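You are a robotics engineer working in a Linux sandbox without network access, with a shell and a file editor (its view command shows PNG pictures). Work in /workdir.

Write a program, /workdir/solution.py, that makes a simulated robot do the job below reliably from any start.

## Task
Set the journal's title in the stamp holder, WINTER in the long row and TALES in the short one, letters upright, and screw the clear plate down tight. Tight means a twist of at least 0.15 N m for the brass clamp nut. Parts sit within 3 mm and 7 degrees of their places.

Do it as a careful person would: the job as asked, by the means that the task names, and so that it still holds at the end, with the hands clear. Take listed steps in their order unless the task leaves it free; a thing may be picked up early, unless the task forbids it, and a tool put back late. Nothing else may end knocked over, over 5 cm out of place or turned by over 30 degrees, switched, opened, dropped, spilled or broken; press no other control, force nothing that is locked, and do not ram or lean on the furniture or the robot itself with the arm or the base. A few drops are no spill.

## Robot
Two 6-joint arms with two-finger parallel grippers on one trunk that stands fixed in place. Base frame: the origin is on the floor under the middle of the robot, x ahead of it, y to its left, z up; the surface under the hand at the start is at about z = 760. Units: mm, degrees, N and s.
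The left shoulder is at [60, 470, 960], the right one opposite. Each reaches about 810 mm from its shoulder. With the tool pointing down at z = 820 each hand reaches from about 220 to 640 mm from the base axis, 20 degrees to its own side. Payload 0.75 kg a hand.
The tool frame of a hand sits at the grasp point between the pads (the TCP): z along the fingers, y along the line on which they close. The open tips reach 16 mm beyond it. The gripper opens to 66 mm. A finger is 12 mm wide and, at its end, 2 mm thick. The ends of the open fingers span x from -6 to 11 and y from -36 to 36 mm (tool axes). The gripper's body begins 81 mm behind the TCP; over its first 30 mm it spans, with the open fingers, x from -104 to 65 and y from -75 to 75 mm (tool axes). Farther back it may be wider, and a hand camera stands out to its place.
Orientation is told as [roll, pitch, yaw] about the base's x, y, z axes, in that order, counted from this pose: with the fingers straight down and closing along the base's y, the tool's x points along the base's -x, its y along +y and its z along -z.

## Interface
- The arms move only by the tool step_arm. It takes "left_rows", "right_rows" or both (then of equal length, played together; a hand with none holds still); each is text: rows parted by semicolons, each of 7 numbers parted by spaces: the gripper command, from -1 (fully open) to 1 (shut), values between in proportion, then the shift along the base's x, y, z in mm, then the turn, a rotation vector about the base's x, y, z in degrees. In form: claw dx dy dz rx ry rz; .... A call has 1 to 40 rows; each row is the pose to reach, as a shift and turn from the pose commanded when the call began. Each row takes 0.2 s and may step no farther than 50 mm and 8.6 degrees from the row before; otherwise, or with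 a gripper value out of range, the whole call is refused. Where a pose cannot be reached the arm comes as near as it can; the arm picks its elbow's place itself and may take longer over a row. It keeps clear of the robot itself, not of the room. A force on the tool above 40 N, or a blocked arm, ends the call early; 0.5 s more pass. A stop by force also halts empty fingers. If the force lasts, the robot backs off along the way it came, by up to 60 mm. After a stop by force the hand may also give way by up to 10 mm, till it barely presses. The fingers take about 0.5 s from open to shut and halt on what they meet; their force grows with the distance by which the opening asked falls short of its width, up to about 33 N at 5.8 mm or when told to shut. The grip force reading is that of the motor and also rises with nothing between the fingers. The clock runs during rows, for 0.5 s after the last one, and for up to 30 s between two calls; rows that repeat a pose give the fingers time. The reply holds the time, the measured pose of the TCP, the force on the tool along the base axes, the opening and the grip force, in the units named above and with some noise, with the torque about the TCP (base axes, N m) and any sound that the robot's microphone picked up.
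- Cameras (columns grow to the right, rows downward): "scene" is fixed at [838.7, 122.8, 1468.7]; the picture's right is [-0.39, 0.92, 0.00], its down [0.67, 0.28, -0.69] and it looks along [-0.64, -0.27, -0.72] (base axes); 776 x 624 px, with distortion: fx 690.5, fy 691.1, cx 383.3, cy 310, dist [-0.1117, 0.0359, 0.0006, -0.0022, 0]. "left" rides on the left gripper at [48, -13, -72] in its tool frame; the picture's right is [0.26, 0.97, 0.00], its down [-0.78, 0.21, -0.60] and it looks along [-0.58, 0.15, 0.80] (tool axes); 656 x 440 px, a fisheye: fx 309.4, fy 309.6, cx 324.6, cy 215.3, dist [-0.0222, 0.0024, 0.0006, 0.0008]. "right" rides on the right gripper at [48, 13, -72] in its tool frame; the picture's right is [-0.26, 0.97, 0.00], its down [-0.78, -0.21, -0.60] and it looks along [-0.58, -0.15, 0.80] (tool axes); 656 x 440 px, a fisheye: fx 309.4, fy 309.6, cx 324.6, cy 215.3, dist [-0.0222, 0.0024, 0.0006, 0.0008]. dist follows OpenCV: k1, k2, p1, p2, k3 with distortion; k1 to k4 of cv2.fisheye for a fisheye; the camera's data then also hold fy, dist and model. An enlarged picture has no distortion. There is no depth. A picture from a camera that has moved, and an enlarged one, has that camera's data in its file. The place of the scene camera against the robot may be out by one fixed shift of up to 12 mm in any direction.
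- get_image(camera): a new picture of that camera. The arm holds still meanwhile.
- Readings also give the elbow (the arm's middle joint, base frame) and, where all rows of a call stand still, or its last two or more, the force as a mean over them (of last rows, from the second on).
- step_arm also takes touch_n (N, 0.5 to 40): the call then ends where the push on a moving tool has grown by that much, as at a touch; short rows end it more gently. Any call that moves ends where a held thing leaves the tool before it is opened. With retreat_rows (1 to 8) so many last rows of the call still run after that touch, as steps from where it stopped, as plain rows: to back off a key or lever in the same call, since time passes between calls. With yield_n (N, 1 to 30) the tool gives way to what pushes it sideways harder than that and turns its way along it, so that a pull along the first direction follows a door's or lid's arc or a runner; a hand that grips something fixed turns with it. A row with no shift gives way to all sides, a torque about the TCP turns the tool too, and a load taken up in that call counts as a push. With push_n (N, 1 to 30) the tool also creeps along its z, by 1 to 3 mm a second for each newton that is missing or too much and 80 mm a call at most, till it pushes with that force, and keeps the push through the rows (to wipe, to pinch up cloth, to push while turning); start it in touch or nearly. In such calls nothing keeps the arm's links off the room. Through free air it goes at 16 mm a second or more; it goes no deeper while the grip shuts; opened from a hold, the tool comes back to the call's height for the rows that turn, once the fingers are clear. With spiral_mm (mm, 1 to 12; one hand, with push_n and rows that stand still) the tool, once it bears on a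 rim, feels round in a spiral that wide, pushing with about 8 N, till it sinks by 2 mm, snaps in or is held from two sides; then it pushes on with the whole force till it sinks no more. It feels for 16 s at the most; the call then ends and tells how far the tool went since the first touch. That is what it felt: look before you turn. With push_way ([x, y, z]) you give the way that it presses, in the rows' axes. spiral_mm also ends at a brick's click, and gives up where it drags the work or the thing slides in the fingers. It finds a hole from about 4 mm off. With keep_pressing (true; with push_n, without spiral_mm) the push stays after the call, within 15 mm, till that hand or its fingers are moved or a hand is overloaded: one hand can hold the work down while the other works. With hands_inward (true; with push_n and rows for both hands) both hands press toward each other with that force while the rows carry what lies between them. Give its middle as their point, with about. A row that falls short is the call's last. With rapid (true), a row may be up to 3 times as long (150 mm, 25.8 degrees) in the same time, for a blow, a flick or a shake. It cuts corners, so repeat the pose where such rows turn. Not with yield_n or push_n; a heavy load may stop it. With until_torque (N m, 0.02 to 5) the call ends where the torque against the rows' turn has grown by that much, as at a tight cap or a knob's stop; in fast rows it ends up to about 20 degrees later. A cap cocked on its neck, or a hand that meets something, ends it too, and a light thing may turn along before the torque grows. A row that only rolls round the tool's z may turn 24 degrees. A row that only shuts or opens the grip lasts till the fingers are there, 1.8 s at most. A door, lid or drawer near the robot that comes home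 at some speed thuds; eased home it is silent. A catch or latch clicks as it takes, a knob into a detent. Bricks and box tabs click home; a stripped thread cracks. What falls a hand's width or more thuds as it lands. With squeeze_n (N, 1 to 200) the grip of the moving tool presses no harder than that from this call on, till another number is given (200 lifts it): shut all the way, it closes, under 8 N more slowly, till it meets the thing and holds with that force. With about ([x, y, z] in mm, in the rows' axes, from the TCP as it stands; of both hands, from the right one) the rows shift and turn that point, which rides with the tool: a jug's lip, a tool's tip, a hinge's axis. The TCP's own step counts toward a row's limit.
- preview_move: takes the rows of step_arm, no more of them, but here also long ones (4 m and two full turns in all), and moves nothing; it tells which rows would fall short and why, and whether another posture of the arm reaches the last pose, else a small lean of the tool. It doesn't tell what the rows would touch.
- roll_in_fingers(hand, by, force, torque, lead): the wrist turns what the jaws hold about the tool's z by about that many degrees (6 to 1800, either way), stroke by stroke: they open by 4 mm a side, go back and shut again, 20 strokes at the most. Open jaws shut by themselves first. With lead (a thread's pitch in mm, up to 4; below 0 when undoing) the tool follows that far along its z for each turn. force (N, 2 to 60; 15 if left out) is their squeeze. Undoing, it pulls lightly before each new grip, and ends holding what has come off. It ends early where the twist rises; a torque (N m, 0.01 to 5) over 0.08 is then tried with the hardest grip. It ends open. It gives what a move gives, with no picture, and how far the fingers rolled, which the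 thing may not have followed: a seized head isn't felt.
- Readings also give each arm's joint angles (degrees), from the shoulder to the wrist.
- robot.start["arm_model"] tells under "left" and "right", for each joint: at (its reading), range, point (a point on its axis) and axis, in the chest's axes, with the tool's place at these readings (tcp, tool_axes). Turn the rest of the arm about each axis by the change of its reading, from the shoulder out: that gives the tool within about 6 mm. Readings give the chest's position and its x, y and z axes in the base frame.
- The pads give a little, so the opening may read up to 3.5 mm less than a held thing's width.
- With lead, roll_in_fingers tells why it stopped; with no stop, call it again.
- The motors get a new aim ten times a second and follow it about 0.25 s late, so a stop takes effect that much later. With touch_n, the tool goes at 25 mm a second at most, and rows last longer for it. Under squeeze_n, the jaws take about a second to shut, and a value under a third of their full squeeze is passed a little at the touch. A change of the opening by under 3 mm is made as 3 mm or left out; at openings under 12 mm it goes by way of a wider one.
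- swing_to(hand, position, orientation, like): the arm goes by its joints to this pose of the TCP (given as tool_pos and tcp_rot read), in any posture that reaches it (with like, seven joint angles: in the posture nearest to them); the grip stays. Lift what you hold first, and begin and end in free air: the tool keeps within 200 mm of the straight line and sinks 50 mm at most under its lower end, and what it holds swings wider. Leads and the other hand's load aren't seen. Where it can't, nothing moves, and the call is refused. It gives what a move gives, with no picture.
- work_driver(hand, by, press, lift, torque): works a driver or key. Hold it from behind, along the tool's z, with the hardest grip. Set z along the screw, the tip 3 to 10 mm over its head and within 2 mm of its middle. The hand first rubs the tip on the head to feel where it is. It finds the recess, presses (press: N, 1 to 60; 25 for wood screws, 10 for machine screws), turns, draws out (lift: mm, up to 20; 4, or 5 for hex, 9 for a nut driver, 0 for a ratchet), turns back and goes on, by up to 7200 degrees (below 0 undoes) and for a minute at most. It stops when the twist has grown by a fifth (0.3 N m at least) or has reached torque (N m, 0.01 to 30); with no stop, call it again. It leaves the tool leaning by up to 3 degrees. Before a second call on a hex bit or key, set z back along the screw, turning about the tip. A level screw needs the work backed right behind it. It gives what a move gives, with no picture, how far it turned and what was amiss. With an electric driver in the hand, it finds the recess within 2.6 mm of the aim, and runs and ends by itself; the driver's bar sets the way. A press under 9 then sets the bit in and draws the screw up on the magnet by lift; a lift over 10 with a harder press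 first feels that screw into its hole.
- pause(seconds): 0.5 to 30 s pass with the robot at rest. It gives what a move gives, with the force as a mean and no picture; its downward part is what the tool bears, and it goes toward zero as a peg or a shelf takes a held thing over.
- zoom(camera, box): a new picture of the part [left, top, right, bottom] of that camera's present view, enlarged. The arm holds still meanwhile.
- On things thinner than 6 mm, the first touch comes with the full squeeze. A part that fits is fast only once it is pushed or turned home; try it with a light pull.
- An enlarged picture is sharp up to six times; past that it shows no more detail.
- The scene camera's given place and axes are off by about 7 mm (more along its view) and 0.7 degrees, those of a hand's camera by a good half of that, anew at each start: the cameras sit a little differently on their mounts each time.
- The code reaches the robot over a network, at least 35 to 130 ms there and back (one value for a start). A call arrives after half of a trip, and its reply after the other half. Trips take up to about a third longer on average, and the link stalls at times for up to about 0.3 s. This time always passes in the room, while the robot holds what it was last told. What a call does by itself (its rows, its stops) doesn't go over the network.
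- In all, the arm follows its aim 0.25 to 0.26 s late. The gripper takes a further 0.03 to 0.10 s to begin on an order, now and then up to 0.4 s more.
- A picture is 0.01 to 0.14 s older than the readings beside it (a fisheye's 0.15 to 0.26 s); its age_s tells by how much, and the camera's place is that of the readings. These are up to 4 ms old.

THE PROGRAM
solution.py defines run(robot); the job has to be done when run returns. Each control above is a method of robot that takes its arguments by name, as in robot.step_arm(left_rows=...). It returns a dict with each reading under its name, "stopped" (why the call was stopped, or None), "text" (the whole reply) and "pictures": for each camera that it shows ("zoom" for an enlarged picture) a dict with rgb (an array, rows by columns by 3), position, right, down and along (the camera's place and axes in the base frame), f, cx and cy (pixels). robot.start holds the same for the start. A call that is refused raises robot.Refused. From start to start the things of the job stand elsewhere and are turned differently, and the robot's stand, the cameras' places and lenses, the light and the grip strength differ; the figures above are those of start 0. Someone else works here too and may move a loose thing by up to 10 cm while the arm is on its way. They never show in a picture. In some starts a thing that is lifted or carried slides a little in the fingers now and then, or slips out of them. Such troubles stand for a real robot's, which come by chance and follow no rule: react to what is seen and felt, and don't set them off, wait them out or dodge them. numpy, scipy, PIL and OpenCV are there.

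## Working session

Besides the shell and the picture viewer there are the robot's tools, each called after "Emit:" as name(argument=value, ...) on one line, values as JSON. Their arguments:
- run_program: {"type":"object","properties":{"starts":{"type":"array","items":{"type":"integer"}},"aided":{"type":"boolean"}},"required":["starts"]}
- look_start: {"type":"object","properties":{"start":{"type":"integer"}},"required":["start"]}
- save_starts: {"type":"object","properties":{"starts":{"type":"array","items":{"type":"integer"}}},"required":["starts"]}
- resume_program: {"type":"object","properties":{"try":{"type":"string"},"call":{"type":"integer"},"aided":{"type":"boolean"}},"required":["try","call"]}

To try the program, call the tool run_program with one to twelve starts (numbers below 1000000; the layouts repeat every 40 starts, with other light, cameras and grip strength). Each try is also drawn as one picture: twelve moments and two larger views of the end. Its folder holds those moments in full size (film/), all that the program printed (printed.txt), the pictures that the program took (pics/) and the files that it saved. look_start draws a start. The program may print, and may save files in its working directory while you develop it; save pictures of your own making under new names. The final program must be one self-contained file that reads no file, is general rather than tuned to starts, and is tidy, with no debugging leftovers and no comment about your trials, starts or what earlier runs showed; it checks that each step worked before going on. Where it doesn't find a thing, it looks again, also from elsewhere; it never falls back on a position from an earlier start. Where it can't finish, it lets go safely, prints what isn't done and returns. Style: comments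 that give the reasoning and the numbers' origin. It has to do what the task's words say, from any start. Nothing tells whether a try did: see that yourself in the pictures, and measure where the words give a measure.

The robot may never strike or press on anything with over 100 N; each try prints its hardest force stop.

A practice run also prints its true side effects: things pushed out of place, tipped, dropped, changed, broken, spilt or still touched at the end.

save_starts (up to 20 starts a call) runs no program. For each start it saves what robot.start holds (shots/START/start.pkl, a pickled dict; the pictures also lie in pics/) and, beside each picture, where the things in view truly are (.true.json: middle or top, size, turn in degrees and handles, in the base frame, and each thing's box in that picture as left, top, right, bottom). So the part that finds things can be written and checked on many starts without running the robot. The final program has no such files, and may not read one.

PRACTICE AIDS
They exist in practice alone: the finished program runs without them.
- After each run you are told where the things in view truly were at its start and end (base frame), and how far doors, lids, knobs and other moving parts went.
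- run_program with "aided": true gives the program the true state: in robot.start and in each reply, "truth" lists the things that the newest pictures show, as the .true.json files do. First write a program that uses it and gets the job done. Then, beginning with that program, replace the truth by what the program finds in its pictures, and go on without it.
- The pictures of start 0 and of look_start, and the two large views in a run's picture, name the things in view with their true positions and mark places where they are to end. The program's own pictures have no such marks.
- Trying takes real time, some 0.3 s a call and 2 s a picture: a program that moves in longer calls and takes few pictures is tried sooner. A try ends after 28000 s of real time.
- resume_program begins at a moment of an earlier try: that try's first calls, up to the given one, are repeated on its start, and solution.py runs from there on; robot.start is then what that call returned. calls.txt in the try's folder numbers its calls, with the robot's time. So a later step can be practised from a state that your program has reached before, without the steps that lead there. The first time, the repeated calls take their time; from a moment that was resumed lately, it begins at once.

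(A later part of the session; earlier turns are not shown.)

View /workdir/runs/048_start542/film.png

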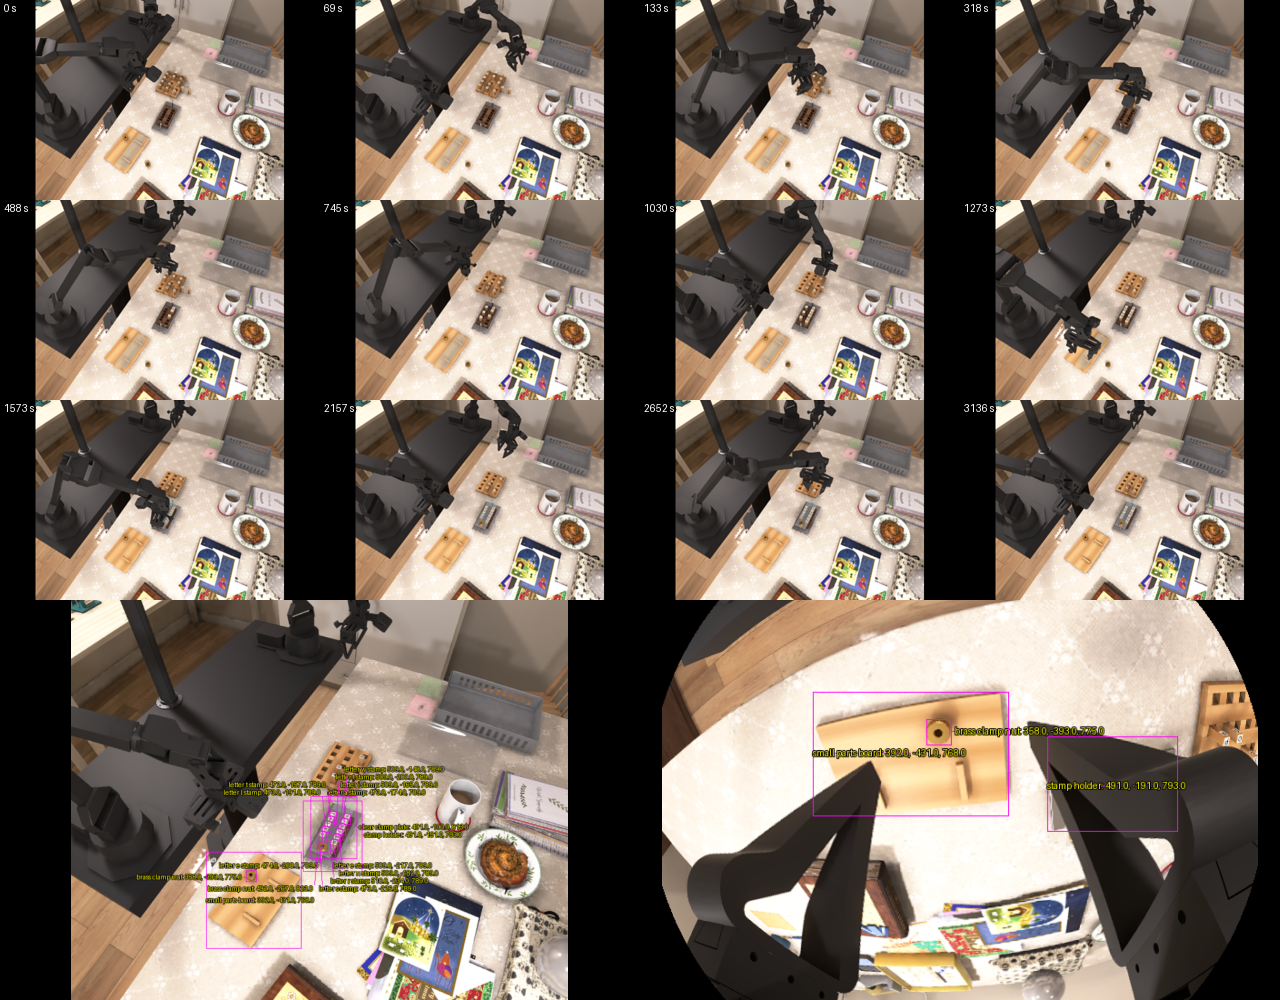

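```bash
cd /workdir; sed -n 1875,2096p solution.py
```

```text
            if share > 0.55 and length(frame[:3, 3] - near[:3, 3]) < reach:
                return pose(frame[:3, 3], near[:3, :3])
        raise Trouble("a nut is not where it should be")

    def over_stud(self, x):
        """The place of a nut that is down on its stud, turned so that the hand's camera sees the title."""
        places = [self.holder @ flat(x, 0, NUT_HIGH, 90 - 90 * np.sign(x) + yaw)
                  for yaw in (0, 30, -30, 60, -60)]
        place = next((place for place in places if self.right.reaches(place @ NUT_GRASP.tool)), None)
        if place is None:
            raise Trouble("a stud is out of reach")
        return place

    def gap_under(self, nut):
        """How far a nut on a stud is from being down on the plate."""
        return nut[2, 3] - self.holder[2, 3] - NUT_HIGH

    def take_nut(self, arm, nut, frame, grasp, depth):
        """Picks up a loose nut, taken as turned like that frame; returns its pose in the hand."""
        self.use(arm).opening = 50
        arm.travel(raised(frame @ grasp.tool, 36))
        if not is_lying(frame):
            frame = self.nut_near(arm.look(CLOSE), frame, 15)
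        self.nuts = [other for other in self.nuts if other is not nut]
        return self.take(arm, frame, grasp, depth, [frame])

    def nearest_nut(self):
        """The upright nut that is easiest for the right hand, as (cost, nut, its pose turned to suit)."""
        options = []
        for nut, yaw in itertools.product(self.nuts, range(-180, 180, 30)):
            if not is_lying(nut):
                turned = flat(*nut[:3, 3], yaw)
                cost = effort(self.right, NUT_GRASP, turned, self.obstacles(nut)) + 0.01 * abs(yaw)
                options.append((cost, nut, turned))
        return cheapest(options)

    def fetch_nut(self):
        """Brings a nut that is out of easy reach, or has fallen over, to a free spot nearby."""
        for nut in self.nuts:
            # A nut may have rolled anywhere, also close to things that have no part in the job.
            clutter = self.clutter[length(self.clutter - nut[:3, 3]) > 45]
            move = Planner(self.arms, self.obstacles(nut, clutter=clutter), self.table).fetch_nut(nut)
            if move:
                _, arm, grasp, rest, frame = move
                self.set_down(arm, self.take_nut(arm, nut, frame, grasp, FETCHING_DEPTH), rest, False)
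                self.let_go(arm, grasp.opening)
                self.find_nut(rest)
                return

    def fit_nut(self, x):
        """Puts a loose nut on the stud at x."""
        # One that is upside down takes two quarter turns, and at worst a move to free room before each.
        for _ in range(4):
            if self.nearest_nut() is None:
                self.fetch_nut()
        choice, arm = self.nearest_nut(), self.right
        if choice is None:
            raise Trouble("no nut was found, or could be reached")
        held = self.take_nut(arm, *choice[1:], NUT_GRASP, NUT_DEPTH)
        # The bore leaves a millimetre round the stud, and the aim scatters by nearly as much. So
        # after two misses the nut is tried to each side; stirring would tip it in the fingers.
        for aside in ((0, 0), (0, 0), (0, -0.9), (0, 0.9), (-0.9, 0), (0.9, 0)):
            # A little inward of the stud more of the title is in view.
            inward = pose(-0.4 * x * self.holder[:3, 0])
            arm.travel(raised(inward @ self.over_stud(x) @ inverse(held), 45))
            view = arm.look(WIDE)
            held = inverse(view.tool) @ self.nut_near(view, view.tool @ held, 10)
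            self.follow_holder([view], [at(view.tool @ held, NUT)])
            goal = self.over_stud(x) @ pose((*aside, 0)) @ inverse(held)
            arm.travel(raised(goal, 45))
            arm.settle(raised(goal, 20), held[:3, 3], 0.7)
            arm.lower(raised(goal, 3.5), 3)
            # On the thread the nut is seen 5 to 7.7 mm over its place, on the stud's tip 9 and more.
            view = arm.look(CLOSE)
            nut = self.nut_near(view, view.tool @ held)
            if self.gap_under(nut) < 8.3:
                self.let_go(arm, NUT_GRASP.opening + 8)
                return
            arm.glide((raised(arm.aim, 20), 4))
        raise Trouble("a nut does not go onto its stud")

    def centre_on(self, nut, x):
        """Winds the hand back for a stroke and centres it on the nut at stud x; returns the nut's pose."""
        arm = self.right
        arm.grip(NUT_GRASP.opening + 12)
        arm.twist(-STROKE / 2, 20)
        nut = self.nut_near(arm.look(CLOSE), flat(*nut[:3, 3], yaw_of(arm.aim) + 180))
        # Each stroke drags this end of the holder by a millimetre, round a point near the other.
        dx, dy, _ = (nut[:3, 3] - at(self.holder, (-0.65 * x, 0, 0))) * np.sign(x)
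        self.holder = flat(*nut[:2, 3], self.holder[2, 3], angle_of(dy, dx)) @ pose((-x, 0, 0))
        goal = nut @ NUT_GRASP.tool
        arm.renew_command()
        arm.settle(goal, PINCH, 0.8, 5)
        arm.lower(raised(goal, 0.5), 2)
        return nut

    def stroke(self, x, angle, gap):
        """Turns the nut at x on by up to that angle; returns the angle turned, and whether it is tight."""
        arm = self.right
        self.shut(arm, NUT_GRASP)
        if gap > 4.5:
            # A light push, so that the thread takes. A stretched arm floats up by as much
            # as 7 mm while it circles, which would lift a loose nut off.
            arm.glide((raised(arm.aim, -3 - 0.4 * arm.stretch(arm.aim)), 4))
        # The fingers slip at 0.011 N m for each newton of their grip, which is 20 N or more.
        aim = np.clip(0.009 * arm.reply["right_finger_force"], TIGHT + 0.05, TIGHT + 0.1)
        turned, tight, twists, narrowest, start = 0, False, [], arm.width, arm.tool @ pose(PINCH)
        while turned < angle and not tight:
            # A free nut takes up to 0.1 N m; on the plate that grows by up to 0.004 a degree.
            step = min(105 if gap > 3 else 5 if x in self.seated else 20, angle - turned)
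            arm.roll(step)
            turned, narrowest = turned + step, min(narrowest, arm.width)
            twists.append(arm.torque)
            if arm.torque > 0.115 and gap <= 3:
                self.seated.add(x)
            # Single readings scatter by 0.03 N m, so three are averaged. One will do if the
            # fingers then slip: the corners of the nut's twelve facets push them 0.8 mm apart.
            slipped = arm.width > narrowest + 0.5 and max(twists[-4:]) > TIGHT + 0.025
            self.twists[x] = max(twists[-4:]) if slipped else sum(twists[-3:]) / 3
            tight = slipped or self.twists[x] > aim
            # Fingers that slip also roll off sideways, and would drag the holder along.
            if apart(arm.tool @ pose(PINCH), start) > (3 if x in self.seated else 4.5):
                break
        arm.twist(arm.joints[5], 8)
        return turned, tight

    def nut_on(self, x):
        """Looks at the stud at x; returns the pose of the nut on it, or None."""
        arm = self.use(self.right)
        arm.opening = 50
        arm.travel(raised(self.over_stud(x) @ NUT_GRASP.tool, 40))
        with contextlib.suppress(Trouble):
            return self.nut_near(arm.look(CLOSE), raised(self.over_stud(x), 3), 10)
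        return None

    def screw(self, x, spare=None):
        """Screws a nut down at x: tight, or till a spare gap is left under it."""
        arm, nut = self.right, self.nut_on(x)
        if nut is None:
            self.fit_nut(x)
            nut = self.nut_on(x)
        if nut is None:
            raise Trouble("a nut did not stay on its stud")
        arm.grip(NUT_GRASP.opening)
        self.reach_down(arm, nut @ NUT_GRASP.tool, NUT_DEPTH)
        for _ in range(18):
            nut = self.centre_on(nut, x)
            gap = self.gap_under(nut)
            if spare is not None and gap < spare + 0.25:
                break
            angle = STROKE if spare is None else min(STROKE, 360 * (gap - spare) / LEAD)
            turned, tight = self.stroke(x, angle, gap)
            nut = raised(nut, -LEAD * turned / 360)
            if tight and gap - LEAD * turned / 360 > 3:
                raise Trouble("a nut is stiff before it is down on the plate")
            if tight:
                break
        else:
            raise Trouble("a nut does not get tight")
        self.let_go(arm, NUT_GRASP.opening + 8)

    def clamp(self):
        """The studs stand beyond the stamps, so one nut alone would tip the plate: the first
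        stops just short of it. Then both are tightened, and the other is tried once more."""
        self.screw(STUD_X, spare=1.0)
        for x in (-STUD_X, STUD_X, -STUD_X):
            self.screw(x)

    # ------------------------------------------------------------ the whole

    def withdraw(self):
        """Puts down what is in the hand, and takes the hand up out of the way."""
        arm = self.working
        if self.load is not None and arm.width > 8:
            grasp, rests = self.load
            goal = min(rests, key=lambda rest: effort(arm, grasp, rest, self.obstacles())) @ grasp.tool
            arm.travel(raised(goal, 30))
            arm.lower(raised(goal, -10), 3)
        self.let_go(arm, min(arm.width + 9, WIDE_OPEN))
        arm.travel(overhead(arm.aim))

    def attempt(self):
        """Takes stock and does what is left to do."""
        for arm in self.arms:
            if arm.command is None:
                self.use(arm).anchor()
        self.survey()
        if not self.covered:
            self.draw_holder()
            self.set_letters()
            # Again, in case a stamp stood in its way.
            self.draw_holder()
        if not self.threaded:
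            self.thread_plate()
        self.clamp()

    def left_to_do(self):
        if self.threaded:
            return "screwing the plate down tight"
        placed = [] if self.holder is None else self.title_in(self.holder)
        letters = [f"setting {place[0]}" for place in TITLE if place not in placed]
        return ", ".join(letters + ["laying the plate on", "screwing it down"])


def run(robot):
    job, troubles, done = Job(robot), [], False
    # After a trouble the job is taken up from a fresh look, unless that has stopped helping.
    while not done and len(troubles) < 16 and not (len(troubles) > 3 and len(set(troubles[-4:])) == 1):
        try:
            job.attempt()
            done = True
        except (Trouble, robot.Refused) as trouble:
            print(f"Trouble: {trouble}.")
            troubles.append(str(trouble))
            with contextlib.suppress(Trouble, robot.Refused):
                job.withdraw()
    with contextlib.suppress(Trouble, robot.Refused):
        job.working.park()
    if done:
        print("The title is set, and clamped with {:.2f} and {:.2f} N m.".format(*job.twists.values()))
    else:
        print(f"Not done: {job.left_to_do()}.")
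```

```bash
cd /workdir; grep -n "nut" solution.py | sed -n 1,80p | cut -c1-150; sed -n 764,900p solution.py
```

```text
703:# ---------------------------------------------------------------- rack, plate and nuts
709:NUT_THICK, LEAD = 14.0, 1.0         # the nut's height, and the pitch of its thread
779:def nut_pose(middle, yaw, tilt):
780:    """The pose of a nut by the middle of its head; tilt is 90 on its rim and 180 upside down."""
784:def nut_top(view, frame):
789:def nut_outline(view, frame):
801:    """The pixels that show brass; the white gleams on a nut's facets are bridged."""
811:        # A nut fills most of the disc of its spread. Its size, 2.7 in truth, tells its distance.
819:    """The share of brass in a band from 1.5 to 6 mm outside a nut's silhouette."""
825:def locate_nut(views, near):
826:    """The pose of the nut that views from several sides show near a place, any way up; or None."""
839:    fits = [fit(views, nut_pose(middle, yaw, tilt), nut_outline,
1142:        """Turns the hand about its pinch, and forward by the thread's lead, as a nut goes."""
1329:# A nut that has fallen over is righted like a stamp, by a quarter turn at a time. From its
1425:    def fetch_nut(self, frame):
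1426:        """A nut's move, followed by its present pose turned about its axis to suit the grasp."""
1431:            rests = [nut_pose((*rest[:2, 3], TABLE + height), yaw_of(rest), tilt) for rest in self.rests(True)]
1436:        # The head's middle is 9 mm high if the nut is upright, 12 mm on its rim and 5 mm upside down.
1472:        self.stamps, self.nuts, self.surveys = [], [], 0
1477:        self.seated = set()                             # the studs whose nut has met the plate
1478:        self.twists = {}                                # the twist that each stud's nut has last borne
1521:        self.nuts = []
1522:        # What seems to be higher up than a nut can lie is in truth larger than one.
1525:            self.find_nut(spot)
1555:    def find_nut(self, near):
1556:        """Looks at a place from three sides, and takes a loose nut that is there into stock."""
1562:        nut = locate_nut(views, near)
1563:        if nut is not None and all(apart(nut, other) > 10 for other in self.nuts):
1565:            if is_lying(nut) or all(apart(nut, stud) > 10 for stud in studs):
1566:                self.nuts.append(nut)
1583:        things = ([(stamp.frame, STAMP) for stamp in self.stamps] + [(nut, NUT) for nut in self.nuts]
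1622:        """Draws the holder nearer by a stud if an upright hand can't work that stud's nut.
1867:    # ------------------------------------------------------------ the nuts
1869:    def nut_near(self, view, near, reach=6):
1870:        """The upright nut that a view shows near a pose; it is given the same turn."""
1872:        fits = [fit([view], guess, nut_top, (6, 6, 8, 0.1, 0.1, 0.1), (4, 2, 1, 0.6))
1877:        raise Trouble("a nut is not where it should be")
1880:        """The place of a nut that is down on its stud, turned so that the hand's camera sees the title."""
1888:    def gap_under(self, nut):
1889:        """How far a nut on a stud is from being down on the plate."""
1890:        return nut[2, 3] - self.holder[2, 3] - NUT_HIGH
1892:    def take_nut(self, arm, nut, frame, grasp, depth):
1893:        """Picks up a loose nut, taken as turned like that frame; returns its pose in the hand."""
1897:            frame = self.nut_near(arm.look(CLOSE), frame, 15)
1898:        self.nuts = [other for other in self.nuts if other is not nut]
1901:    def nearest_nut(self):
1902:        """The upright nut that is easiest for the right hand, as (cost, nut, its pose turned to suit)."""
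1904:        for nut, yaw in itertools.product(self.nuts, range(-180, 180, 30)):
1905:            if not is_lying(nut):
1906:                turned = flat(*nut[:3, 3], yaw)
1907:                cost = effort(self.right, NUT_GRASP, turned, self.obstacles(nut)) + 0.01 * abs(yaw)
1908:                options.append((cost, nut, turned))
1911:    def fetch_nut(self):
1912:        """Brings a nut that is out of easy reach, or has fallen over, to a free spot nearby."""
1913:        for nut in self.nuts:
1914:            # A nut may have rolled anywhere, also close to things that have no part in the job.
1915:            clutter = self.clutter[length(self.clutter - nut[:3, 3]) > 45]
1916:            move = Planner(self.arms, self.obstacles(nut, clutter=clutter), self.table).fetch_nut(nut)
1919:                self.set_down(arm, self.take_nut(arm, nut, frame, grasp, FETCHING_DEPTH), rest, False)
1921:                self.find_nut(rest)
1924:    def fit_nut(self, x):
1925:        """Puts a loose nut on the stud at x."""
1928:            if self.nearest_nut() is None:
1929:                self.fetch_nut()
1930:        choice, arm = self.nearest_nut(), self.right
1932:            raise Trouble("no nut was found, or could be reached")
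1933:        held = self.take_nut(arm, *choice[1:], NUT_GRASP, NUT_DEPTH)
1935:        # after two misses the nut is tried to each side; stirring would tip it in the fingers.
1941:            held = inverse(view.tool) @ self.nut_near(view, view.tool @ held, 10)
1947:            # On the thread the nut is seen 5 to 7.7 mm over its place, on the stud's tip 9 and more.
1949:            nut = self.nut_near(view, view.tool @ held)
1950:            if self.gap_under(nut) < 8.3:
1954:        raise Trouble("a nut does not go onto its stud")
1956:    def centre_on(self, nut, x):
1957:        """Winds the hand back for a stroke and centres it on the nut at stud x; returns the nut's pose."""
1961:        nut = self.nut_near(arm.look(CLOSE), flat(*nut[:3, 3], yaw_of(arm.aim) + 180))
1963:        dx, dy, _ = (nut[:3, 3] - at(self.holder, (-0.65 * x, 0, 0))) * np.sign(x)
1964:        self.holder = flat(*nut[:2, 3], self.holder[2, 3], angle_of(dy, dx)) @ pose((-x, 0, 0))
1965:        goal = nut @ NUT_GRASP.tool
1969:        return nut
    """The pose of the plate in the fingers, or None: against a glaring table it is not to be seen.

    Between the pads it can only slide in their plane and swing about their line.
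    """
    def model(view, frame):
        return np.vstack([outline(view, frame, PLATE, channel, -1, 2) for channel in (TINT, LIGHT)])

    pinch = view.tool @ pose(PINCH)
    guesses = [pinch @ pose((x, 0, z), about(1, swing)) @ inverse(pinch) @ expected
               for x in (0, -6, 6, -12, 12) for z in (0, 4) for swing in (0, -5, 5, -10, 10)]
    fits = [fit([view], guess, model, (4, 0.7, 2, 0.5, 3, 0.7), (4, 2, 1, 0.7)) for guess in guesses]
    frame, share, _ = max(fits, key=lambda result: result[2])
    return frame if share > 0.6 else None


def nut_pose(middle, yaw, tilt):
    """The pose of a nut by the middle of its head; tilt is 90 on its rim and 180 upside down."""
    return pose(middle, about(2, yaw) @ about(1, tilt)) @ pose((0, 0, 5))


def nut_top(view, frame):
    """The bore and the knurled rim of the top, which show even between the fingers."""
    return NUT_TOP


def nut_outline(view, frame):
    """The silhouette of head and hub, and the end of the bore that faces the camera."""
    facing = unit(at(inverse(frame), view.eye))[2]
    rows = [] if abs(facing) < 0.4 else [TOP_BORE if facing > 0 else HUB_BORE]
    for part, other in ((NUT_HEAD, NUT_HUB), (NUT_HUB, NUT_HEAD)):
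        edges = outline(view, frame, part, YELLOW, step=2)
        covered = sample(view.mask([at(frame, other)], 3), view.pixels(at(frame, edges[None, :, :3])))
        rows.append(edges[covered[0] == 0])
    return np.vstack(rows)


def brass(view):
    """The pixels that show brass; the white gleams on a nut's facets are bridged."""
    scale = view.f / (view.eye[2] - TABLE)
    yellow = cv2.GaussianBlur(view.channels[YELLOW], (0, 0), 0.7 * scale) > view.arm.cast[YELLOW] + 0.2
    return cv2.morphologyEx(np.uint8(yellow), cv2.MORPH_CLOSE, disc(2 * scale)) > 0


def brass_in(view):
    """Roughly where the things of brass in a view are, as (None, pose, merit)."""
    found = []
    for pixels in view.blobs(brass(view), 150 * (view.f / (view.eye[2] - TABLE)) ** 2):
        # A nut fills most of the disc of its spread. Its size, 2.7 in truth, tells its distance.
        if len(pixels) > np.pi * pixels.var(0).sum():
            middle, size = ink_moments(view.on_level(pixels, TABLE + 9))
            found.append((None, pose(view.eye + (middle - view.eye) * min(2.7 / size, 1)), len(pixels)))
    return found


def brass_round(view, frame):
    """The share of brass in a band from 1.5 to 6 mm outside a nut's silhouette."""
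    parts, scale = [at(frame, NUT_HEAD), at(frame, NUT_HUB)], view.f / length(frame[:3, 3] - view.eye)
    band = view.mask(parts, 6 * scale) > view.mask(parts, 1.5 * scale)
    return np.sum(brass(view) & band) / max(band.sum(), 1)


def locate_nut(views, near):
    """The pose of the nut that views from several sides show near a place, any way up; or None."""
    weights, pulls = [], []
    for view in views:
        for _, spot, _ in sorted(brass_in(view), key=lambda found: apart(found[1], near))[:1]:
            # Along the line of sight one view tells little.
            sight = unit(spot[:3, 3] - view.eye)
            weights.append(np.eye(3) - 0.99 * np.outer(sight, sight))
            pulls.append(weights[-1] @ spot[:3, 3])
    if not weights:
        return None
    middle = np.linalg.solve(sum(weights), sum(pulls))
    # It lies flat on one face, or on its rim, and then its x is upright.
    ways = [(0, 0), (0, 180)] + [(yaw, 90) for yaw in range(0, 360, 30)]
    fits = [fit(views, nut_pose(middle, yaw, tilt), nut_outline,
                (6, 6, 6, 15 if tilt == 90 else 0.01, 0.01, 0.01), (4, 2, 1, 0.6)) for yaw, tilt in ways]
    frame, share, count = max(fits, key=lambda result: result[1] * (result[2] > 50))
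    # Gold glitter on a card has edges everywhere, but 0.03 and more of brass round them.
    around = np.mean([brass_round(view, frame) for view in views])
    if share < 0.4 or count <= 50 or around > 0.02:
        return None
    return raised(frame, max(0, TABLE - at(frame, np.vstack([NUT_HEAD, NUT_HUB]))[:, 2].min()))


def merged(sightings, spacing):
    """One (letter, pose) per thing: the best sighting, at the mean place of those near it."""
    things = []
    for letter, frame, _ in sorted(sightings, key=lambda sighting: -sighting[2]):
        if all(apart(frame, other) > spacing for _, other in things):
            places = [other[:3, 3] for name, other, _ in sightings
                      if name == letter and apart(frame, other) < 6]
            things.append((letter, pose(np.mean(places, 0), frame[:3, :3])))
    return things


def open_table(views):
    """Points of the table, each with its distance from anything that is not bare table;
    and those of them that are under something other than a low wooden slab."""
    grid, maps, seen = plan_view(views, (400, -200), 400, 2.0, TABLE)
    light, warm, red = (cv2.medianBlur(values, 5) for values in maps)
    # Shadows take less than 1 off the light; the robot's own stand is darker.
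    bare = seen & (light > -1) & (abs(warm) < 0.2) & (abs(red) < 0.12)
    wood = (light > -0.7) & (warm > 0) & (abs(warm - 2.2 * red) < 0.2)
    room = 2.0 * cv2.distanceTransform(np.pad(np.uint8(bare), 1), cv2.DIST_L2, 5)[1:-1, 1:-1]
    points = grid[::8, ::8].reshape(-1, 3)
    return (points, room[::8, ::8].ravel()), points[(seen & ~bare & ~wood)[::8, ::8].ravel()]


# ---------------------------------------------------------------- the arms

# Links, from robot.start["arm_model"]: the upper arm has a crank at the elbow.
UPPER_ARM, CRANK, FOREARM, HAND = 300.0, 59.55, 300.0, 199.8
# Joint ranges kept to: inside the model's, clear of the stretched elbow and the straight
# wrist, where small moves of the tool need large ones, and of folding onto the trunk.
JOINT_LOW = np.array([-150, -80, 24, -110, 22, -166])
JOINT_HIGH = np.array([150, 65, 154, 110, 120, 166])
# A soft joint rests DROOP beyond its command and trails it by FRICTION either way.
# The second rows count per unit of load (mm that the hand sinks per degree of
# the joint). All are fitted to the readings after free moves, to within about 1 mm.
DROOP = np.array([[0, -0.31, 0.36, 0, 0, 0], [0, 0.18, 0, 0.26, 0.32, 0]])
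FRICTION = np.array([[0.1, 0.07, 0.44, 0.1, 0.18, 0.14], [0, 0.09, 0, 0, 0, 0]])
UPRIGHT_REACH = 570.0               # from the shoulder, with the elbow still bent by 48 degrees
FINE_JOINTS = [1, 3, 4, 5]
FINGERS_DOWN = np.diag([-1.0, 1.0, -1.0])
# The hand cameras in their tool frames, from the task.
MOUNTS = {"left": pose((48, -13, -72), turn((-31.2, -24.01, 72.45))),
          "right": pose((48, 13, -72), turn((-25.7, -33.38, 100.78)))}
# Parts of the hand picture to enlarge: 56 degrees wide ahead of the fingers,
# 40 degrees wide round their tips, and between them to the end of a held plate.
WIDE, CLOSE, BEHIND = [198, 10, 458, 270], [228, 50, 428, 250], [198, 140, 458, 400]
WIDE_OPEN = 66.0
# The fingers toe in, so they hold with their tips, whose middle is at PINCH.
PINCH = np.array([3.4, 0, 16.2])
# At this height of the TCP a hanging stamp clears the studs by 15 mm.
CRUISE = TABLE + 126
```

```bash
cd /workdir; sed -n 1460,1640p solution.py; cat dev/lib.py; cat dev/zs.py; ls runs/048_start542/pics | head -30
```

```text
def stamps_in(views):
    return [Stamp(*thing) for thing in merged([found for view in views for found in standing_stamps(view)], 14)]


class Job:
    """What is known of the things on the table, and the steps of the work."""

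    def __init__(self, robot):
        self.arms = self.left, self.right = Arm(robot, "left"), Arm(robot, "right")
        self.holder = self.rack = self.plate = self.table = self.clutter = self.working = None
        self.stamps, self.nuts, self.surveys = [], [], 0
        self.drawn = False                              # whether the holder has been drawn nearer
        self.covered = False                            # whether the plate is on the holder
        self.threaded = False                           # whether it is down over both studs
        self.load = None                                # the grasp on what is held, and places for it
        self.seated = set()                             # the studs whose nut has met the plate
        self.twists = {}                                # the twist that each stud's nut has last borne

    # ------------------------------------------------------------ looking

    def use(self, arm):
        """The arms share the middle of the table, so the idle one keeps to its side."""
        if self.working not in (None, arm):
            self.working.park()
        self.working = arm
        return arm

    def look_at(self, arm, point, distance, heading, box=WIDE):
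        """A view of a point, with the heading nearest to that one which can be reached."""
        headings = heading + np.array([0, 30, -30, 60, -60, 90, -90, 120, -120, 150, -150, 180])
        tool = next(arm.vantages(np.asarray(point, float), distance, headings), None)
        if tool is None:
            return []
        self.use(arm).travel(tool)
        return [arm.look(box)]

    def scan(self):
        """Views of all the table within reach, from other places and sides each time."""
        views = []
        for arm in self.arms:
            arm.opening, side = WIDE_OPEN, np.sign(arm.shoulder[1])
            for row, x in enumerate((300, 420, 540)):
                line = np.arange(-560, 270, 160) + 80 * ((row + self.surveys) % 2)
                for y in line[(side * line > -100) & (line < 270)][::(-1) ** row]:
                    heading = 90 * abs((len(views) + self.surveys) % 6 - 3) - 135
                    views += self.look_at(arm, (x, y, TABLE + 30), 230, heading)
        self.surveys += 1
        return views

    def survey(self):
        """Takes stock of everything afresh."""
        views = self.scan()
        if self.table is None and calibrate(self.arms, views) > 1:
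            raise Trouble("the hand cameras' pictures do not agree on the table")
        self.table, self.clutter = open_table(views)
        self.find_stamps(views)
        spotted = spot_holder(views, (430, -170), 230)[0]
        self.find_holder(holder_under(self.stamps), self.holder, spotted, spotted @ flat(0, 0, 0, 180))
        self.plate = None if self.covered else find_plate(views)
        self.nuts = []
        # What seems to be higher up than a nut can lie is in truth larger than one.
        brass = [found for view in views for found in brass_in(view) if found[1][2, 3] < TABLE + 95]
        for _, spot in merged(brass, 20):
            self.find_nut(spot)

    def find_stamps(self, views):
        self.stamps = stamps_in(views)
        frames = [stamp.frame for stamp in self.stamps]
        for _, frame in merged([found for view in views for found in lying_stamps(view, frames)], 10):
            self.stamps.append(Stamp(None, frame))
        # From this far heights are good to a few mm only, so take the nearest that can be.
        for stamp in self.stamps:
            height = stamp.frame[2, 3] - TABLE
            if stamp.letter or height < 12:
                stamp.frame = raised(stamp.frame, min(0, 48 - height) if stamp.letter else 7 - height)
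        if self.rack is None and frames:
            self.rack = find_rack(views, frames)

    def find_holder(self, *guesses):
        """Measures the holder from close by, and reads what is set in it."""
        for frame in (guess for guess in guesses if guess is not None):
            self.right.opening = WIDE_OPEN
            views = [view for heading in (0, 90, -90)
                     for view in self.look_at(self.right, at(frame, (0, 0, RAILS + 12)), 165, heading)]
            self.stamps = ([stamp for stamp in self.stamps if not stamp.stands_in(frame)]
                           + [stamp for stamp in stamps_in(views) if stamp.stands_in(frame)])
            title = self.title_in(frame)
            found = fit_holder(views, frame, 4, title if len(title) > BY_CHANCE else [], [])
            if found is not None:
                self.holder, self.covered = found, is_covered(views, found)
                return
        raise Trouble("the stamp holder was not found")

    def find_nut(self, near):
        """Looks at a place from three sides, and takes a loose nut that is there into stock."""
        for arm in (self.right, self.left):
            arm.opening = WIDE_OPEN
            views = [view for heading in (0, 120, -120) for view in self.look_at(arm, near[:3, 3], 175, heading)]
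            if views:
                break
        nut = locate_nut(views, near)
        if nut is not None and all(apart(nut, other) > 10 for other in self.nuts):
            studs = [self.holder @ pose((x, 0, 0)) for x in (-STUD_X, STUD_X)]
            if is_lying(nut) or all(apart(nut, stud) > 10 for stud in studs):
                self.nuts.append(nut)

    def title_in(self, holder):
        """The part of the title that is set, if the holder has that pose."""
        return [(letter, x, y) for letter, x, y in TITLE
                if self.covered or any(apart(holder @ pose((x, y, 0)), stamp.frame) < 6
                                       for stamp in self.stamps if stamp.letter == letter)]

    def follow_holder(self, views, covers=()):
        """Brings the holder's pose up to date, as it gives way a little to every touch."""
        found = fit_holder(views, self.holder, 3, self.title_in(self.holder), covers)
        if found is None:
            raise Trouble("the holder is not where it was")
        self.holder = found

    def obstacles(self, *others, clutter=()):
        """Everything known on the table, but for the things at those poses."""
        things = ([(stamp.frame, STAMP) for stamp in self.stamps] + [(nut, NUT) for nut in self.nuts]
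                  + [(self.holder, part) for part in HOLDER] + [(self.rack, RACK), (self.plate, PLATE)])
        return Obstacles([at(frame, body) for frame, body in things
                          if frame is not None and not any(frame is other for other in others)], clutter)

    # ------------------------------------------------------------ handling

    def reach_down(self, arm, goal, depth):
        """Brings the open fingers down round a thing, whose top the tips pass by that depth."""
        arm.settle(raised(goal, depth + 8), tolerance=1.2)
        # A stretched arm may bounce as if it had met something, but seldom twice.
        if arm.lower(goal, 6) > 4 and arm.lower(goal, 3) > 4:
            raise Trouble("the fingers met something on their way down")

    def grip_on(self, arm, frame, grasp, depth):
        arm.grip(grasp.opening)
        self.reach_down(arm, frame @ grasp.tool, depth)
        self.shut(arm, grasp)

    def shut(self, arm, grasp):
        arm.grip(0)
        # The pads give, so the opening reads up to 3.5 mm short.
        if not -3.5 < arm.width - grasp.width < 2:
            raise Trouble(f"the fingers shut to {arm.width:.0f} mm, not to {grasp.width:.0f}")

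    def take(self, arm, frame, grasp, depth, rests):
        """Picks up a thing and returns its pose in the hand; rests are places for it in need."""
        self.grip_on(arm, frame, grasp, depth)
        along = at(inverse(arm.tool) @ frame @ grasp.tool, PINCH) - PINCH
        self.load = grasp, rests
        arm.glide((raised(arm.aim, 22), 4))
        return pose(along * (1, 0, 1)) @ inverse(grasp.tool)

    def let_go(self, arm, opening):
        arm.grip(opening)
        self.load = None
        arm.glide((raised(arm.aim, 18), 4), (raised(arm.aim, 36), 8))

    def draw_holder(self):
        """Draws the holder nearer by a stud if an upright hand can't work that stud's nut.

        The holder follows by about half the stud's way and turns by 0.4 degrees a mm,
        so 50 mm keep it well inside the task's 5 cm and 30 degrees.
        """
        arm = self.right
        stud = max((self.holder @ pose((x, 0, STUD_TOP)) for x in (-STUD_X, STUD_X)),
                   key=lambda stud: length(stud[:3, 3] - arm.shoulder))
        inward = (arm.shoulder - stud[:3, 3]) * (1, 1, 0)
        if self.drawn or length(inward) < UPRIGHT_REACH + 5:
            return
        across = self.holder[:3, 1] * (self.holder[:3, 1] @ inward)
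        way = pose(min(length(inward) - UPRIGHT_REACH, 50) * unit(inward + 0.5 * across))
        obstacles = self.obstacles(self.holder)
        swept = at(way @ self.holder, filled(HOLDER[0], 8))
        if any(Obstacles([at(stamp.frame, STAMP)]).gaps(swept).min() < 5
               for stamp in self.stamps if not stamp.stands_in(self.holder)):
            return
        choice = cheapest((sum(effort(arm, grasp, end, obstacles) for end in (stud, way @ stud)), grasp)
import glob,pickle,json,sys,time
for _f in sorted(glob.glob('/workdir/src/*.py')): exec(compile(open(_f).read(),_f,'exec'))
sys.path.insert(0,'/workdir/dev');from mont import mont
np.set_printoptions(precision=2,suppress=True,linewidth=200)
class Fake: pass
import os
def pic(d,D,i):
    p=D['views'][i]
    if 'png' in p: return cv2.imdecode(p['png'],1)
    F=sorted(glob.glob(f'/workdir/runs/{d}/pics/*zoom.png'),key=lambda f:int(os.path.basename(f).split('_')[0]))[-len(D['views']):]
    return cv2.imread(F[i])[...,::-1].copy()
NOTE=lambda *a:None
def load_run(d,only=None):
    D=pickle.load(open(glob.glob(f'/workdir/runs/{d}')[0]+'/log.pkl','rb'));r=Fake();r.start=D['start'];A={s:Arm(r,s) for s in('left','right')};V=[]
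    for s in A:
        if np.ndim(D['cal'][s][0])==2: A[s].errors,A[s].mount=D['cal'][s]
    for i,p in enumerate(D['views']):
        if only and not only(i,p): continue
        if 'rgb' not in p: p=dict(p,rgb=pic(d,D,i))
        a=A[p['side']];a.joints,a.width=p['joints'],p['width'];v=View(p,a);v.rgb=p['rgb'];v.tag=p['tag'];v.extra=p.get('extra');v.index=i;V.append(v)
    for s in A:
        if 'cast' in D and len(D['cast'][s])>=4: A[s].cast=np.r_[D['cast'][s][:4],4*D['cast'][s][2]]
        elif V: A[s].cast=table_colour([v for v in V if v.arm is A[s]] or V)
    return D,A,V
def bgr(v,g=1): return np.ascontiguousarray((255*(v.rgb[...,::-1]/255)**g).astype(np.uint8))
def dots(im,v,P,col=(0,255,0),s=1,r=1):
    for p in v.pixels(np.asarray(P,float).reshape(-1,3)): cv2.circle(im,tuple(np.clip(((p+.5)*s-.5)*8,-1e5,1e5).round().astype(int).tolist()),int(8*r),col,-1,16,3)
    return im
def truth(s):
    S=pickle.load(open(f'/workdir/shots/{s%40}/start.pkl','rb'));T={}
    for c in('scene','left','right'):
        for t in json.load(open(f'/workdir/shots/{s%40}/pics/000_{c}.true.json'))['things']: T[t['name'],tuple(t['centre'])]=t
    return list(T.values())
def align(s,V):
    """rigid map from true base frame to the calibrated one, from labels"""
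    tr=[t for t in truth(s) if t['name'].startswith('letter') and t['name'].endswith('stamp') and not t['tilt']];P=[];Q=[]
    for v in V:
        for k,T,sc in standing_stamps(v):
            c=min(tr,key=lambda t:length(t['centre'][:2]-T[:2,3]));p=np.add(c['centre'],(0,0,21))
            if length(p[:2]-T[:2,3])<16 and c['name'][7].upper()==k: P.append(p);Q.append(v.on_level(v.pixels(T[None,:3,3]),p[2])[0])
    x=least_squares(lambda x:(at(flat(x[0],x[1],0,x[2]),P)-Q).ravel(),np.zeros(3),loss='soft_l1').x;return flat(x[0],x[1],0,x[2])
HOLD=lambda s:flat({20:490,22:490,38:490,28:540}.get(s%40,440),min([-240,-190,-140,-90],key=lambda y:abs(y-235-[t for t in truth(s) if 'plate' in t['name']][0]['centre'][1])),760,-90)
def show(run,idx,n=3,size=400,g=.8):
    D=pickle.load(open(f'/workdir/runs/{run}/log.pkl','rb'));ims=[]
    for i in idx:
        p=D['views'][i];im=np.ascontiguousarray((255*(pic(run,D,i)[...,::-1]/255)**g).astype(np.uint8));im=cv2.resize(im,(size,size),interpolation=cv2.INTER_AREA);cv2.putText(im,f"{i%len(D['views'])} {p['tag']} c{p['extra']['call']}",(4,14),0,.45,(0,255,255),1);ims.append(im)
    tile(ims,n)
def tile(ims,n,f='/workdir/dev/p.png'):
    while len(ims)%n: ims.append(np.zeros_like(ims[0]))
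    cv2.imwrite(f,np.vstack([np.hstack(ims[i:i+n]) for i in range(0,len(ims),n)]))
def calls(run,a,b=None):
    D,A,_=load_run(run,lambda i,p:False);C=[c for c in D['calls'] if a<=c[0]<=(b or 1e9)] if a>0 else D['calls'][a:];last={}
    for n,k,r,t,_,w,aim,*_ in C:
        o=[]
        for s in A:
            if s+'_tool_pos' not in r: continue
            A[s].read(r);T=A[s].tool
            if aim[s] is not None and (s not in last or length(last[s]-T[:3,3])>.15 or k=='zoom' and s==last.get('s')): o.append(f"{s[0]} {T[:3,3].round(1)} d{(T[:3,3]-aim[s][:3,3]).round(1)} rot{length(turn_of(T[:3,:3].T@aim[s][:3,:3])):.1f} w{A[s].width} F{r[s+'_ft_force']}");last['s']=s
            last[s]=T[:3,3]
        if k!='pause': print(n,k[:4],r.get('time',''),'/'.join(w[:3]),*o,r.get('stopped') or '')
def jl(run,a,b,side='right'):
    D,A,_=load_run(run,lambda i,p:False);A=A[side];pq=pc=None
    for n,k,r,t,_,w,aim,cm in D['calls']:
        if a<=n<=b and k=='step_arm':
            A.read(r);q=A.joints;c=cm[side][1];tg=A.joints_for(aim[side])+cm[side][0]
            if pq is not None: print(n,w[1][:6],'dtg',(tg-pq[1])[[0,1,2,4]],'dq',(q-pq[0])[[0,1,2,4]],'q-tg',(q-tg)[[0,1,2,4]],'dz %.1f'%(A.tool[2,3]-aim[side][2,3]),r[side+'_ft_force'])
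            else: print('q',q,'lever z',A.levers(q,(0,0,0))[:,2],'droop',q-A.command_for(q,0),'fric',A.command_for(q,1)-A.command_for(q,0))
            pq=q,tg
def logs(run,a=0,b=1e9,skip=()):
    D=pickle.load(open(glob.glob(f'/workdir/runs/{run}')[0]+'/log.pkl','rb'))
    def f(x):
        if isinstance(x,np.ndarray) and x.shape==(4,4): return f'{x[:3,3].round(1)}/{turn_of(x[:3,:3]).round(1)}'
        return np.round(x,2) if isinstance(x,(float,np.ndarray)) else x
    for l in D['log']:
        if a<=l[0]<=b and l[1] not in skip: print(*map(f,l))
def tw(run,a,b):
    D,A,_=load_run(run,lambda i,p:False);A=A['right']
    for n,k,r,t,_,w,aim,cm in D['calls']:
        if a<=n<=b and k in('step_arm','swing_to'):
            A.read(r);print(n,'/'.join(w[:2])[:16],'q6 %.1f c6 %.1f'%(A.joints[5],cm['right'][1][5]),A.tool[:3,3].round(1),'d',(A.tool[:3,3]-aim['right'][:3,3]).round(1),'w',A.width,'g',r['right_finger_force'],'Tz',r['right_torque'][2],r['right_ft_force'],(r.get('stopped') or '')[:30])
def P(run): return pickle.load(open(glob.glob(f'/workdir/runs/{run}')[0]+'/log.pkl','rb'))
def troubles(run):
    D=P(run);print(run,'rss %.0f cpu %.0f'%(D.get('rss',0),D.get('cpu',0)),*[f'[{l[0]}] {l[2][:45]}' for l in D['log'] if l[1]=='trouble'][:int(sys.argv[1]) if len(sys.argv)>1 else 3],sep=' | ')
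def vidx(run,call,n=1):
    D=P(run);k=max(i for i,p in enumerate(D['views']) if p['extra']['call']<=call);return list(range(k-n+1,k+1))
def shows(items,n=3,size=400,g=.8):
    ims=[]
    for run,call,k in items:
        D=P(run)
        for i in vidx(run,call,k):
            p=D['views'][i];im=np.ascontiguousarray((255*(pic(run,D,i)[...,::-1]/255)**g).astype(np.uint8));im=cv2.resize(im,(size,size),interpolation=cv2.INTER_AREA);cv2.putText(im,f"{run[9:]} {p['tag']} c{p['extra']['call']}",(4,14),0,.45,(0,0,255),1);ims.append(im)
    tile(ims,n)
def raw_views(run,t0,t1,side='right',width=66):
    """views of a run without log, with the camera places as read (uncalibrated)"""
    Z=[(int(l.split()[0]),float(l.split()[1])) for l in open(f'/workdir/runs/{run}/calls.txt') if l.split()[3]=='zoom']
    F=sorted(glob.glob(f'/workdir/runs/{run}/pics/*zoom.png'),key=lambda f:int(os.path.basename(f).split('_')[0]));V=[]
    r=Fake();r.start=P('034_start161')['start'];a=Arm(r,side);a.width=width
    for (c,t),f in zip(Z,F):
        if t0<=t<=t1:
            p=json.load(open(f[:-3]+'json'));p['rgb']=cv2.imread(f)[...,::-1].copy();v=View(p,a)
            u,_,w=np.linalg.svd(np.array([p['right'],p['down'],p['along']]).T);v.place(pose(p['position'],u@w)@inverse(a.mount));v.call,v.time=c,t;V.append(v)
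    return V
"""zs.py run t0 t1 [every] [n] [size]: montage of a run's zoom pictures between two times"""
import sys,glob,os,cv2,numpy as np
run=sys.argv[1];t0,t1=map(float,sys.argv[2:4]);ev,n,size=(list(map(int,sys.argv[4:]))+[1,6,210][len(sys.argv)-4:])
Z=[(int(l.split()[0]),float(l.split()[1])) for l in open(f'/workdir/runs/{run}/calls.txt') if l.split()[3]=='zoom']
F=sorted(glob.glob(f'/workdir/runs/{run}/pics/*zoom.png'),key=lambda f:int(os.path.basename(f).split('_')[0]));print(len(Z),len(F))
ims=[]
for (c,t),f in list(x for x in zip(Z,F) if t0<=x[0][1]<=t1)[::ev]:
    im=cv2.resize((255*(cv2.imread(f)/255)**.8).astype(np.uint8),(size,size),interpolation=cv2.INTER_AREA);cv2.putText(im,f'c{c} {t:.0f}s',(3,13),0,.45,(0,0,255),1);ims.append(im)
print(len(ims))
while len(ims)%n: ims.append(np.zeros_like(ims[0]))
cv2.imwrite('/workdir/dev/p.png',np.vstack([np.hstack(ims[i:i+n]) for i in range(0,len(ims),n)]))
000_left.json
000_left.png
000_right.json
000_right.png
000_scene.json
000_scene.png
010_zoom.json
010_zoom.png
015_zoom.json
015_zoom.png
019_zoom.json
019_zoom.png
023_zoom.json
023_zoom.png
028_zoom.json
028_zoom.png
035_zoom.json
035_zoom.png
041_zoom.json
041_zoom.png
046_zoom.json
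046_zoom.png
050_zoom.json
050_zoom.png
054_zoom.json
054_zoom.png
057_zoom.json
057_zoom.png
061_zoom.json
061_zoom.png
```

```bash
cd /workdir; python3 dev/zs.py 048_start542 0 290 1 8 160
```

```text
272 272
31
```

View /workdir/dev/p.png

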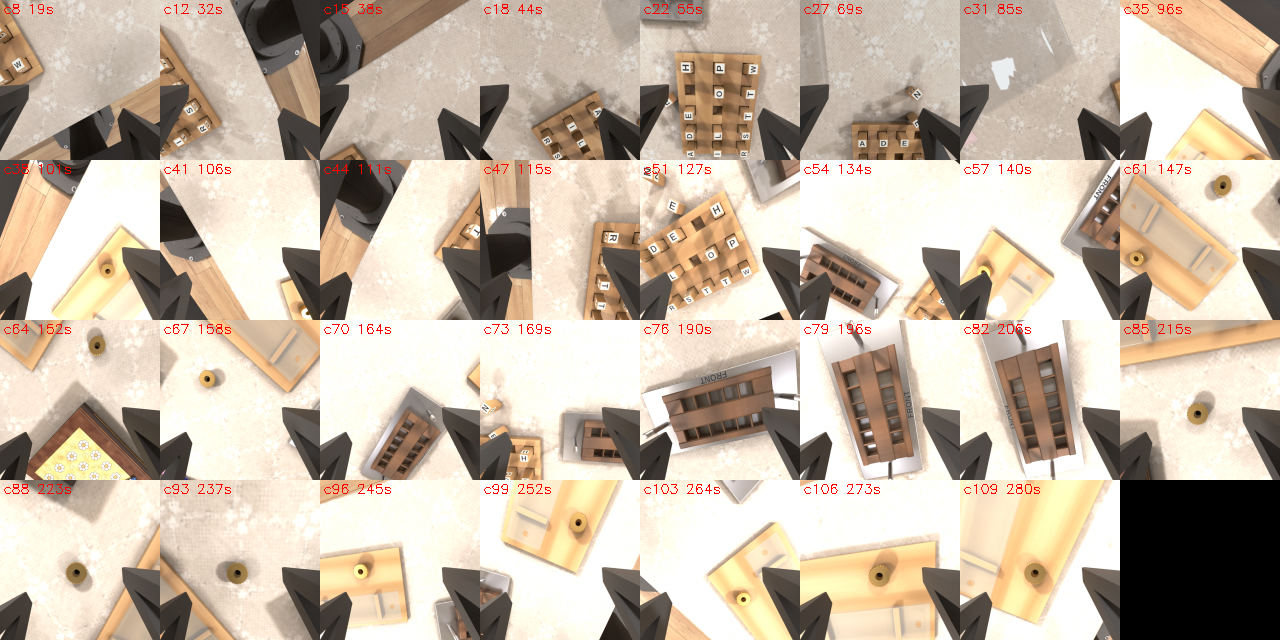

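```bash
cd /workdir; grep -n "YELLOW\|TINT\|table_colour\|def channels" solution.py | cut -c1-160; sed -n '/^class View/,/^def /p' solution.py; sed -n '/^def table_colour/,/^def /p' solution.py; sed -n '/^def calibrate/,/^def /p' solution.py
```

```text
105:# reads 0.5 in WARM, the stamps' rubber 0.8 in RED and brass 0.3 in YELLOW. TINT is
107:LIGHT, WARM, RED, YELLOW, TINT = range(5)
122:def channels_of(view):
126:    # Wood is 2.2 times as WARM as it is RED, so it drops out of YELLOW.
713:NUT_TOP = np.vstack([TOP_BORE, ring(11.8 * CIRCLE - (0, 0, 1), 1, YELLOW, 3)])
728:    return outline(view, frame, PLATE, TINT, -1, 2)
769:        return np.vstack([outline(view, frame, PLATE, channel, -1, 2) for channel in (TINT, LIGHT)])
794:        edges = outline(view, frame, part, YELLOW, step=2)
803:    yellow = cv2.GaussianBlur(view.channels[YELLOW], (0, 0), 0.7 * scale) > view.arm.cast[YELLOW] + 0.2
1226:def table_colour(views):
1240:        arm.cast = table_colour(own)
class View:
    """An enlarged (so undistorted) hand picture and the place of its camera."""

    channels = property(channels_of)

    def __init__(self, picture, arm):
        self.rgb, self.f = picture["rgb"], picture["f"]
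        self.centre = np.array([picture["cx"], picture["cy"]])
        self.arm, self.joints, self.width = arm, arm.joints, arm.width
        self.place()

    def place(self, tool=None):
        """Takes the camera's place from the arm's present calibration."""
        self.tool = self.arm.tool_at(self.joints) if tool is None else tool
        self.camera = self.tool @ self.arm.mount
        self.eye = self.camera[:3, 3]
        self.hidden = self.mask([at(self.tool, part) for part in finger_hulls(self.width)], 3)

    def unmasked(self):
        """The same view, for a held thing, which may lie in front of the fingers."""
        view = copy.copy(self)
        view.hidden = np.zeros_like(self.hidden)
        return view

    def depth(self, points):
        return (points - self.eye) @ self.camera[:3, 2]

    def pixels(self, points):
        local = (points - self.eye) @ self.camera[:3, :3]
        return self.centre + self.f * local[..., :2] / np.maximum(local[..., 2:], 1)

    def rays(self, pixels):
        """Lines of sight in the camera's own axes."""
        slope = (np.asarray(pixels, float) - self.centre) / self.f
        return np.concatenate([slope, np.ones_like(slope[..., :1])], -1)

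    def on_level(self, pixels, height):
        return meet_level(self.camera, self.rays(pixels), height)

    def shows(self, points):
        return sample(self.hidden, self.pixels(points), 1) == 0

    def values(self, channel, points):
        return sample(self.channels[channel], self.pixels(points))

    def blobs(self, mask, least):
        """The pixels (column, row) of each connected part of a mask outside the fingers."""
        _, parts, stats, _ = cv2.connectedComponentsWithStats(np.uint8(mask & (self.hidden == 0)))
        return [np.argwhere(parts[y:y + h, x:x + w] == part)[:, ::-1] + (x, y)
                for part, (x, y, w, h, area) in enumerate(stats) if part and area >= least]

    def mask(self, bodies, grow=0):
        """The pixels covered by convex bodies, each given by its corners."""
        mask = np.zeros(self.rgb.shape[:2], np.uint8)
        for points in bodies:
            sixteenths = np.clip(self.pixels(points) * 16, -2e5, 2e5).round().astype(np.int32)
            cv2.fillConvexPoly(mask, cv2.convexHull(sixteenths), 1, cv2.LINE_8, 4)
        return cv2.dilate(mask, disc(grow))


def meet_level(camera, rays, height):
def table_colour(views):
    """The table's channels in one camera: it is the brighter half of what is seen."""
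    values = np.hstack([[channel[::8, ::8].ravel() for channel in view.channels] for view in views])
    return np.median(values[:, values[LIGHT] > np.median(values[LIGHT])], 1)


def calibrate(arms, views):
def calibrate(arms, views):
    """Fits the joints' errors and the cameras' turn so that all views agree on the table.

    Returns the median disagreement that is left.
    """
    for arm in arms:
        own = [view for view in views if view.arm is arm]
        find_fingers(arm, own)
        arm.cast = table_colour(own)
    mounts, matches = [arm.mount for arm in arms], table_matches(views)
    if not matches:
        return np.inf
    # Expected sizes of the offsets, the waves and the mount's turn, as measured.
    spread = np.r_[1.2, 0.5, 0.5, 3, 1.5, 3, [0.3] * 12, [0.4] * 3]

    def disagreement(values):
        for arm, mount, errors in zip(arms, mounts, values.reshape(len(arms), -1) * spread):
            arm.errors = errors[:18].reshape(3, 6)
            arm.mount = pose(PINCH, turn(errors[18:])) @ pose(-PINCH) @ mount
        cameras = [view.arm.tool_at(view.joints) @ view.arm.mount for view in views]
        return np.vstack([meet_level(cameras[i], a, TABLE) - meet_level(cameras[j], b, TABLE)
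                          for i, j, a, b in matches])[:, :2]

    def misfit(values, scale):
        # Wrong matches count for little, but the expected sizes count in full: they
        # alone tell an offset of the twist joint from a turn of the camera.
        misses = disagreement(values).ravel() / scale
        return np.r_[np.sign(misses) * np.sqrt(np.log1p(misses ** 2)), 0.7 * values]

    values = np.zeros(len(arms) * len(spread))
    for scale in (6, 1.5, 0.4):
        values = least_squares(misfit, values, args=(scale,), max_nfev=12).x
    left = np.median(length(disagreement(values)))
    for view in views:
        view.place()
    return left


# ---------------------------------------------------------------- planning

class Obstacles:
    """Bodies taken as upright boxes that stand on the table.

    A pose that clears them can be reached from straight above. Clutter is points, 16 mm
    apart, under things of unknown shape; the highest of those, the journal, has 45 mm.
    """

    def __init__(self, bodies, clutter=()):
        boxes = [cv2.minAreaRect(body[:, :2].astype(np.float32)) for body in bodies]
        self.boxes = [(flat(*middle, body[:, 2].max(), yaw), np.divide(size, 2))
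                      for body, (middle, size, yaw) in zip(bodies, boxes)]
        self.clutter = KDTree(clutter[:, :2]) if len(clutter) else None

    def gaps(self, points):
        gaps = np.full(len(points), 99.0)
        if self.clutter is not None:
            gaps = np.maximum(self.clutter.query(points[:, :2])[0] - 11, points[:, 2] - TABLE - 45)
        for frame, half in self.boxes:
            x, y, z = ((points - frame[:3, 3]) @ frame[:3, :3]).T
            gaps = np.minimum(gaps, np.maximum(np.maximum(abs(x) - half[0], abs(y) - half[1]), z))
        return gaps

    def clearance(self, tool, opening):
        points = at(tool, hand_points(opening))
        points = points[points[:, 2] < TABLE + STUD_TOP + 15]
        return min(self.gaps(points).min(initial=99), points[:, 2].min(initial=9999) - TABLE)


class Grasp:
    """How a hand holds a thing: the tool's pose in the thing's frame, and the width held."""

    def __init__(self, tool, width):
        self.tool, self.width, self.opening = tool, width, min(width + 9, WIDE_OPEN)


def pinches(depth, width, sides, leans, above=np.eye(3), beyond=0):
```

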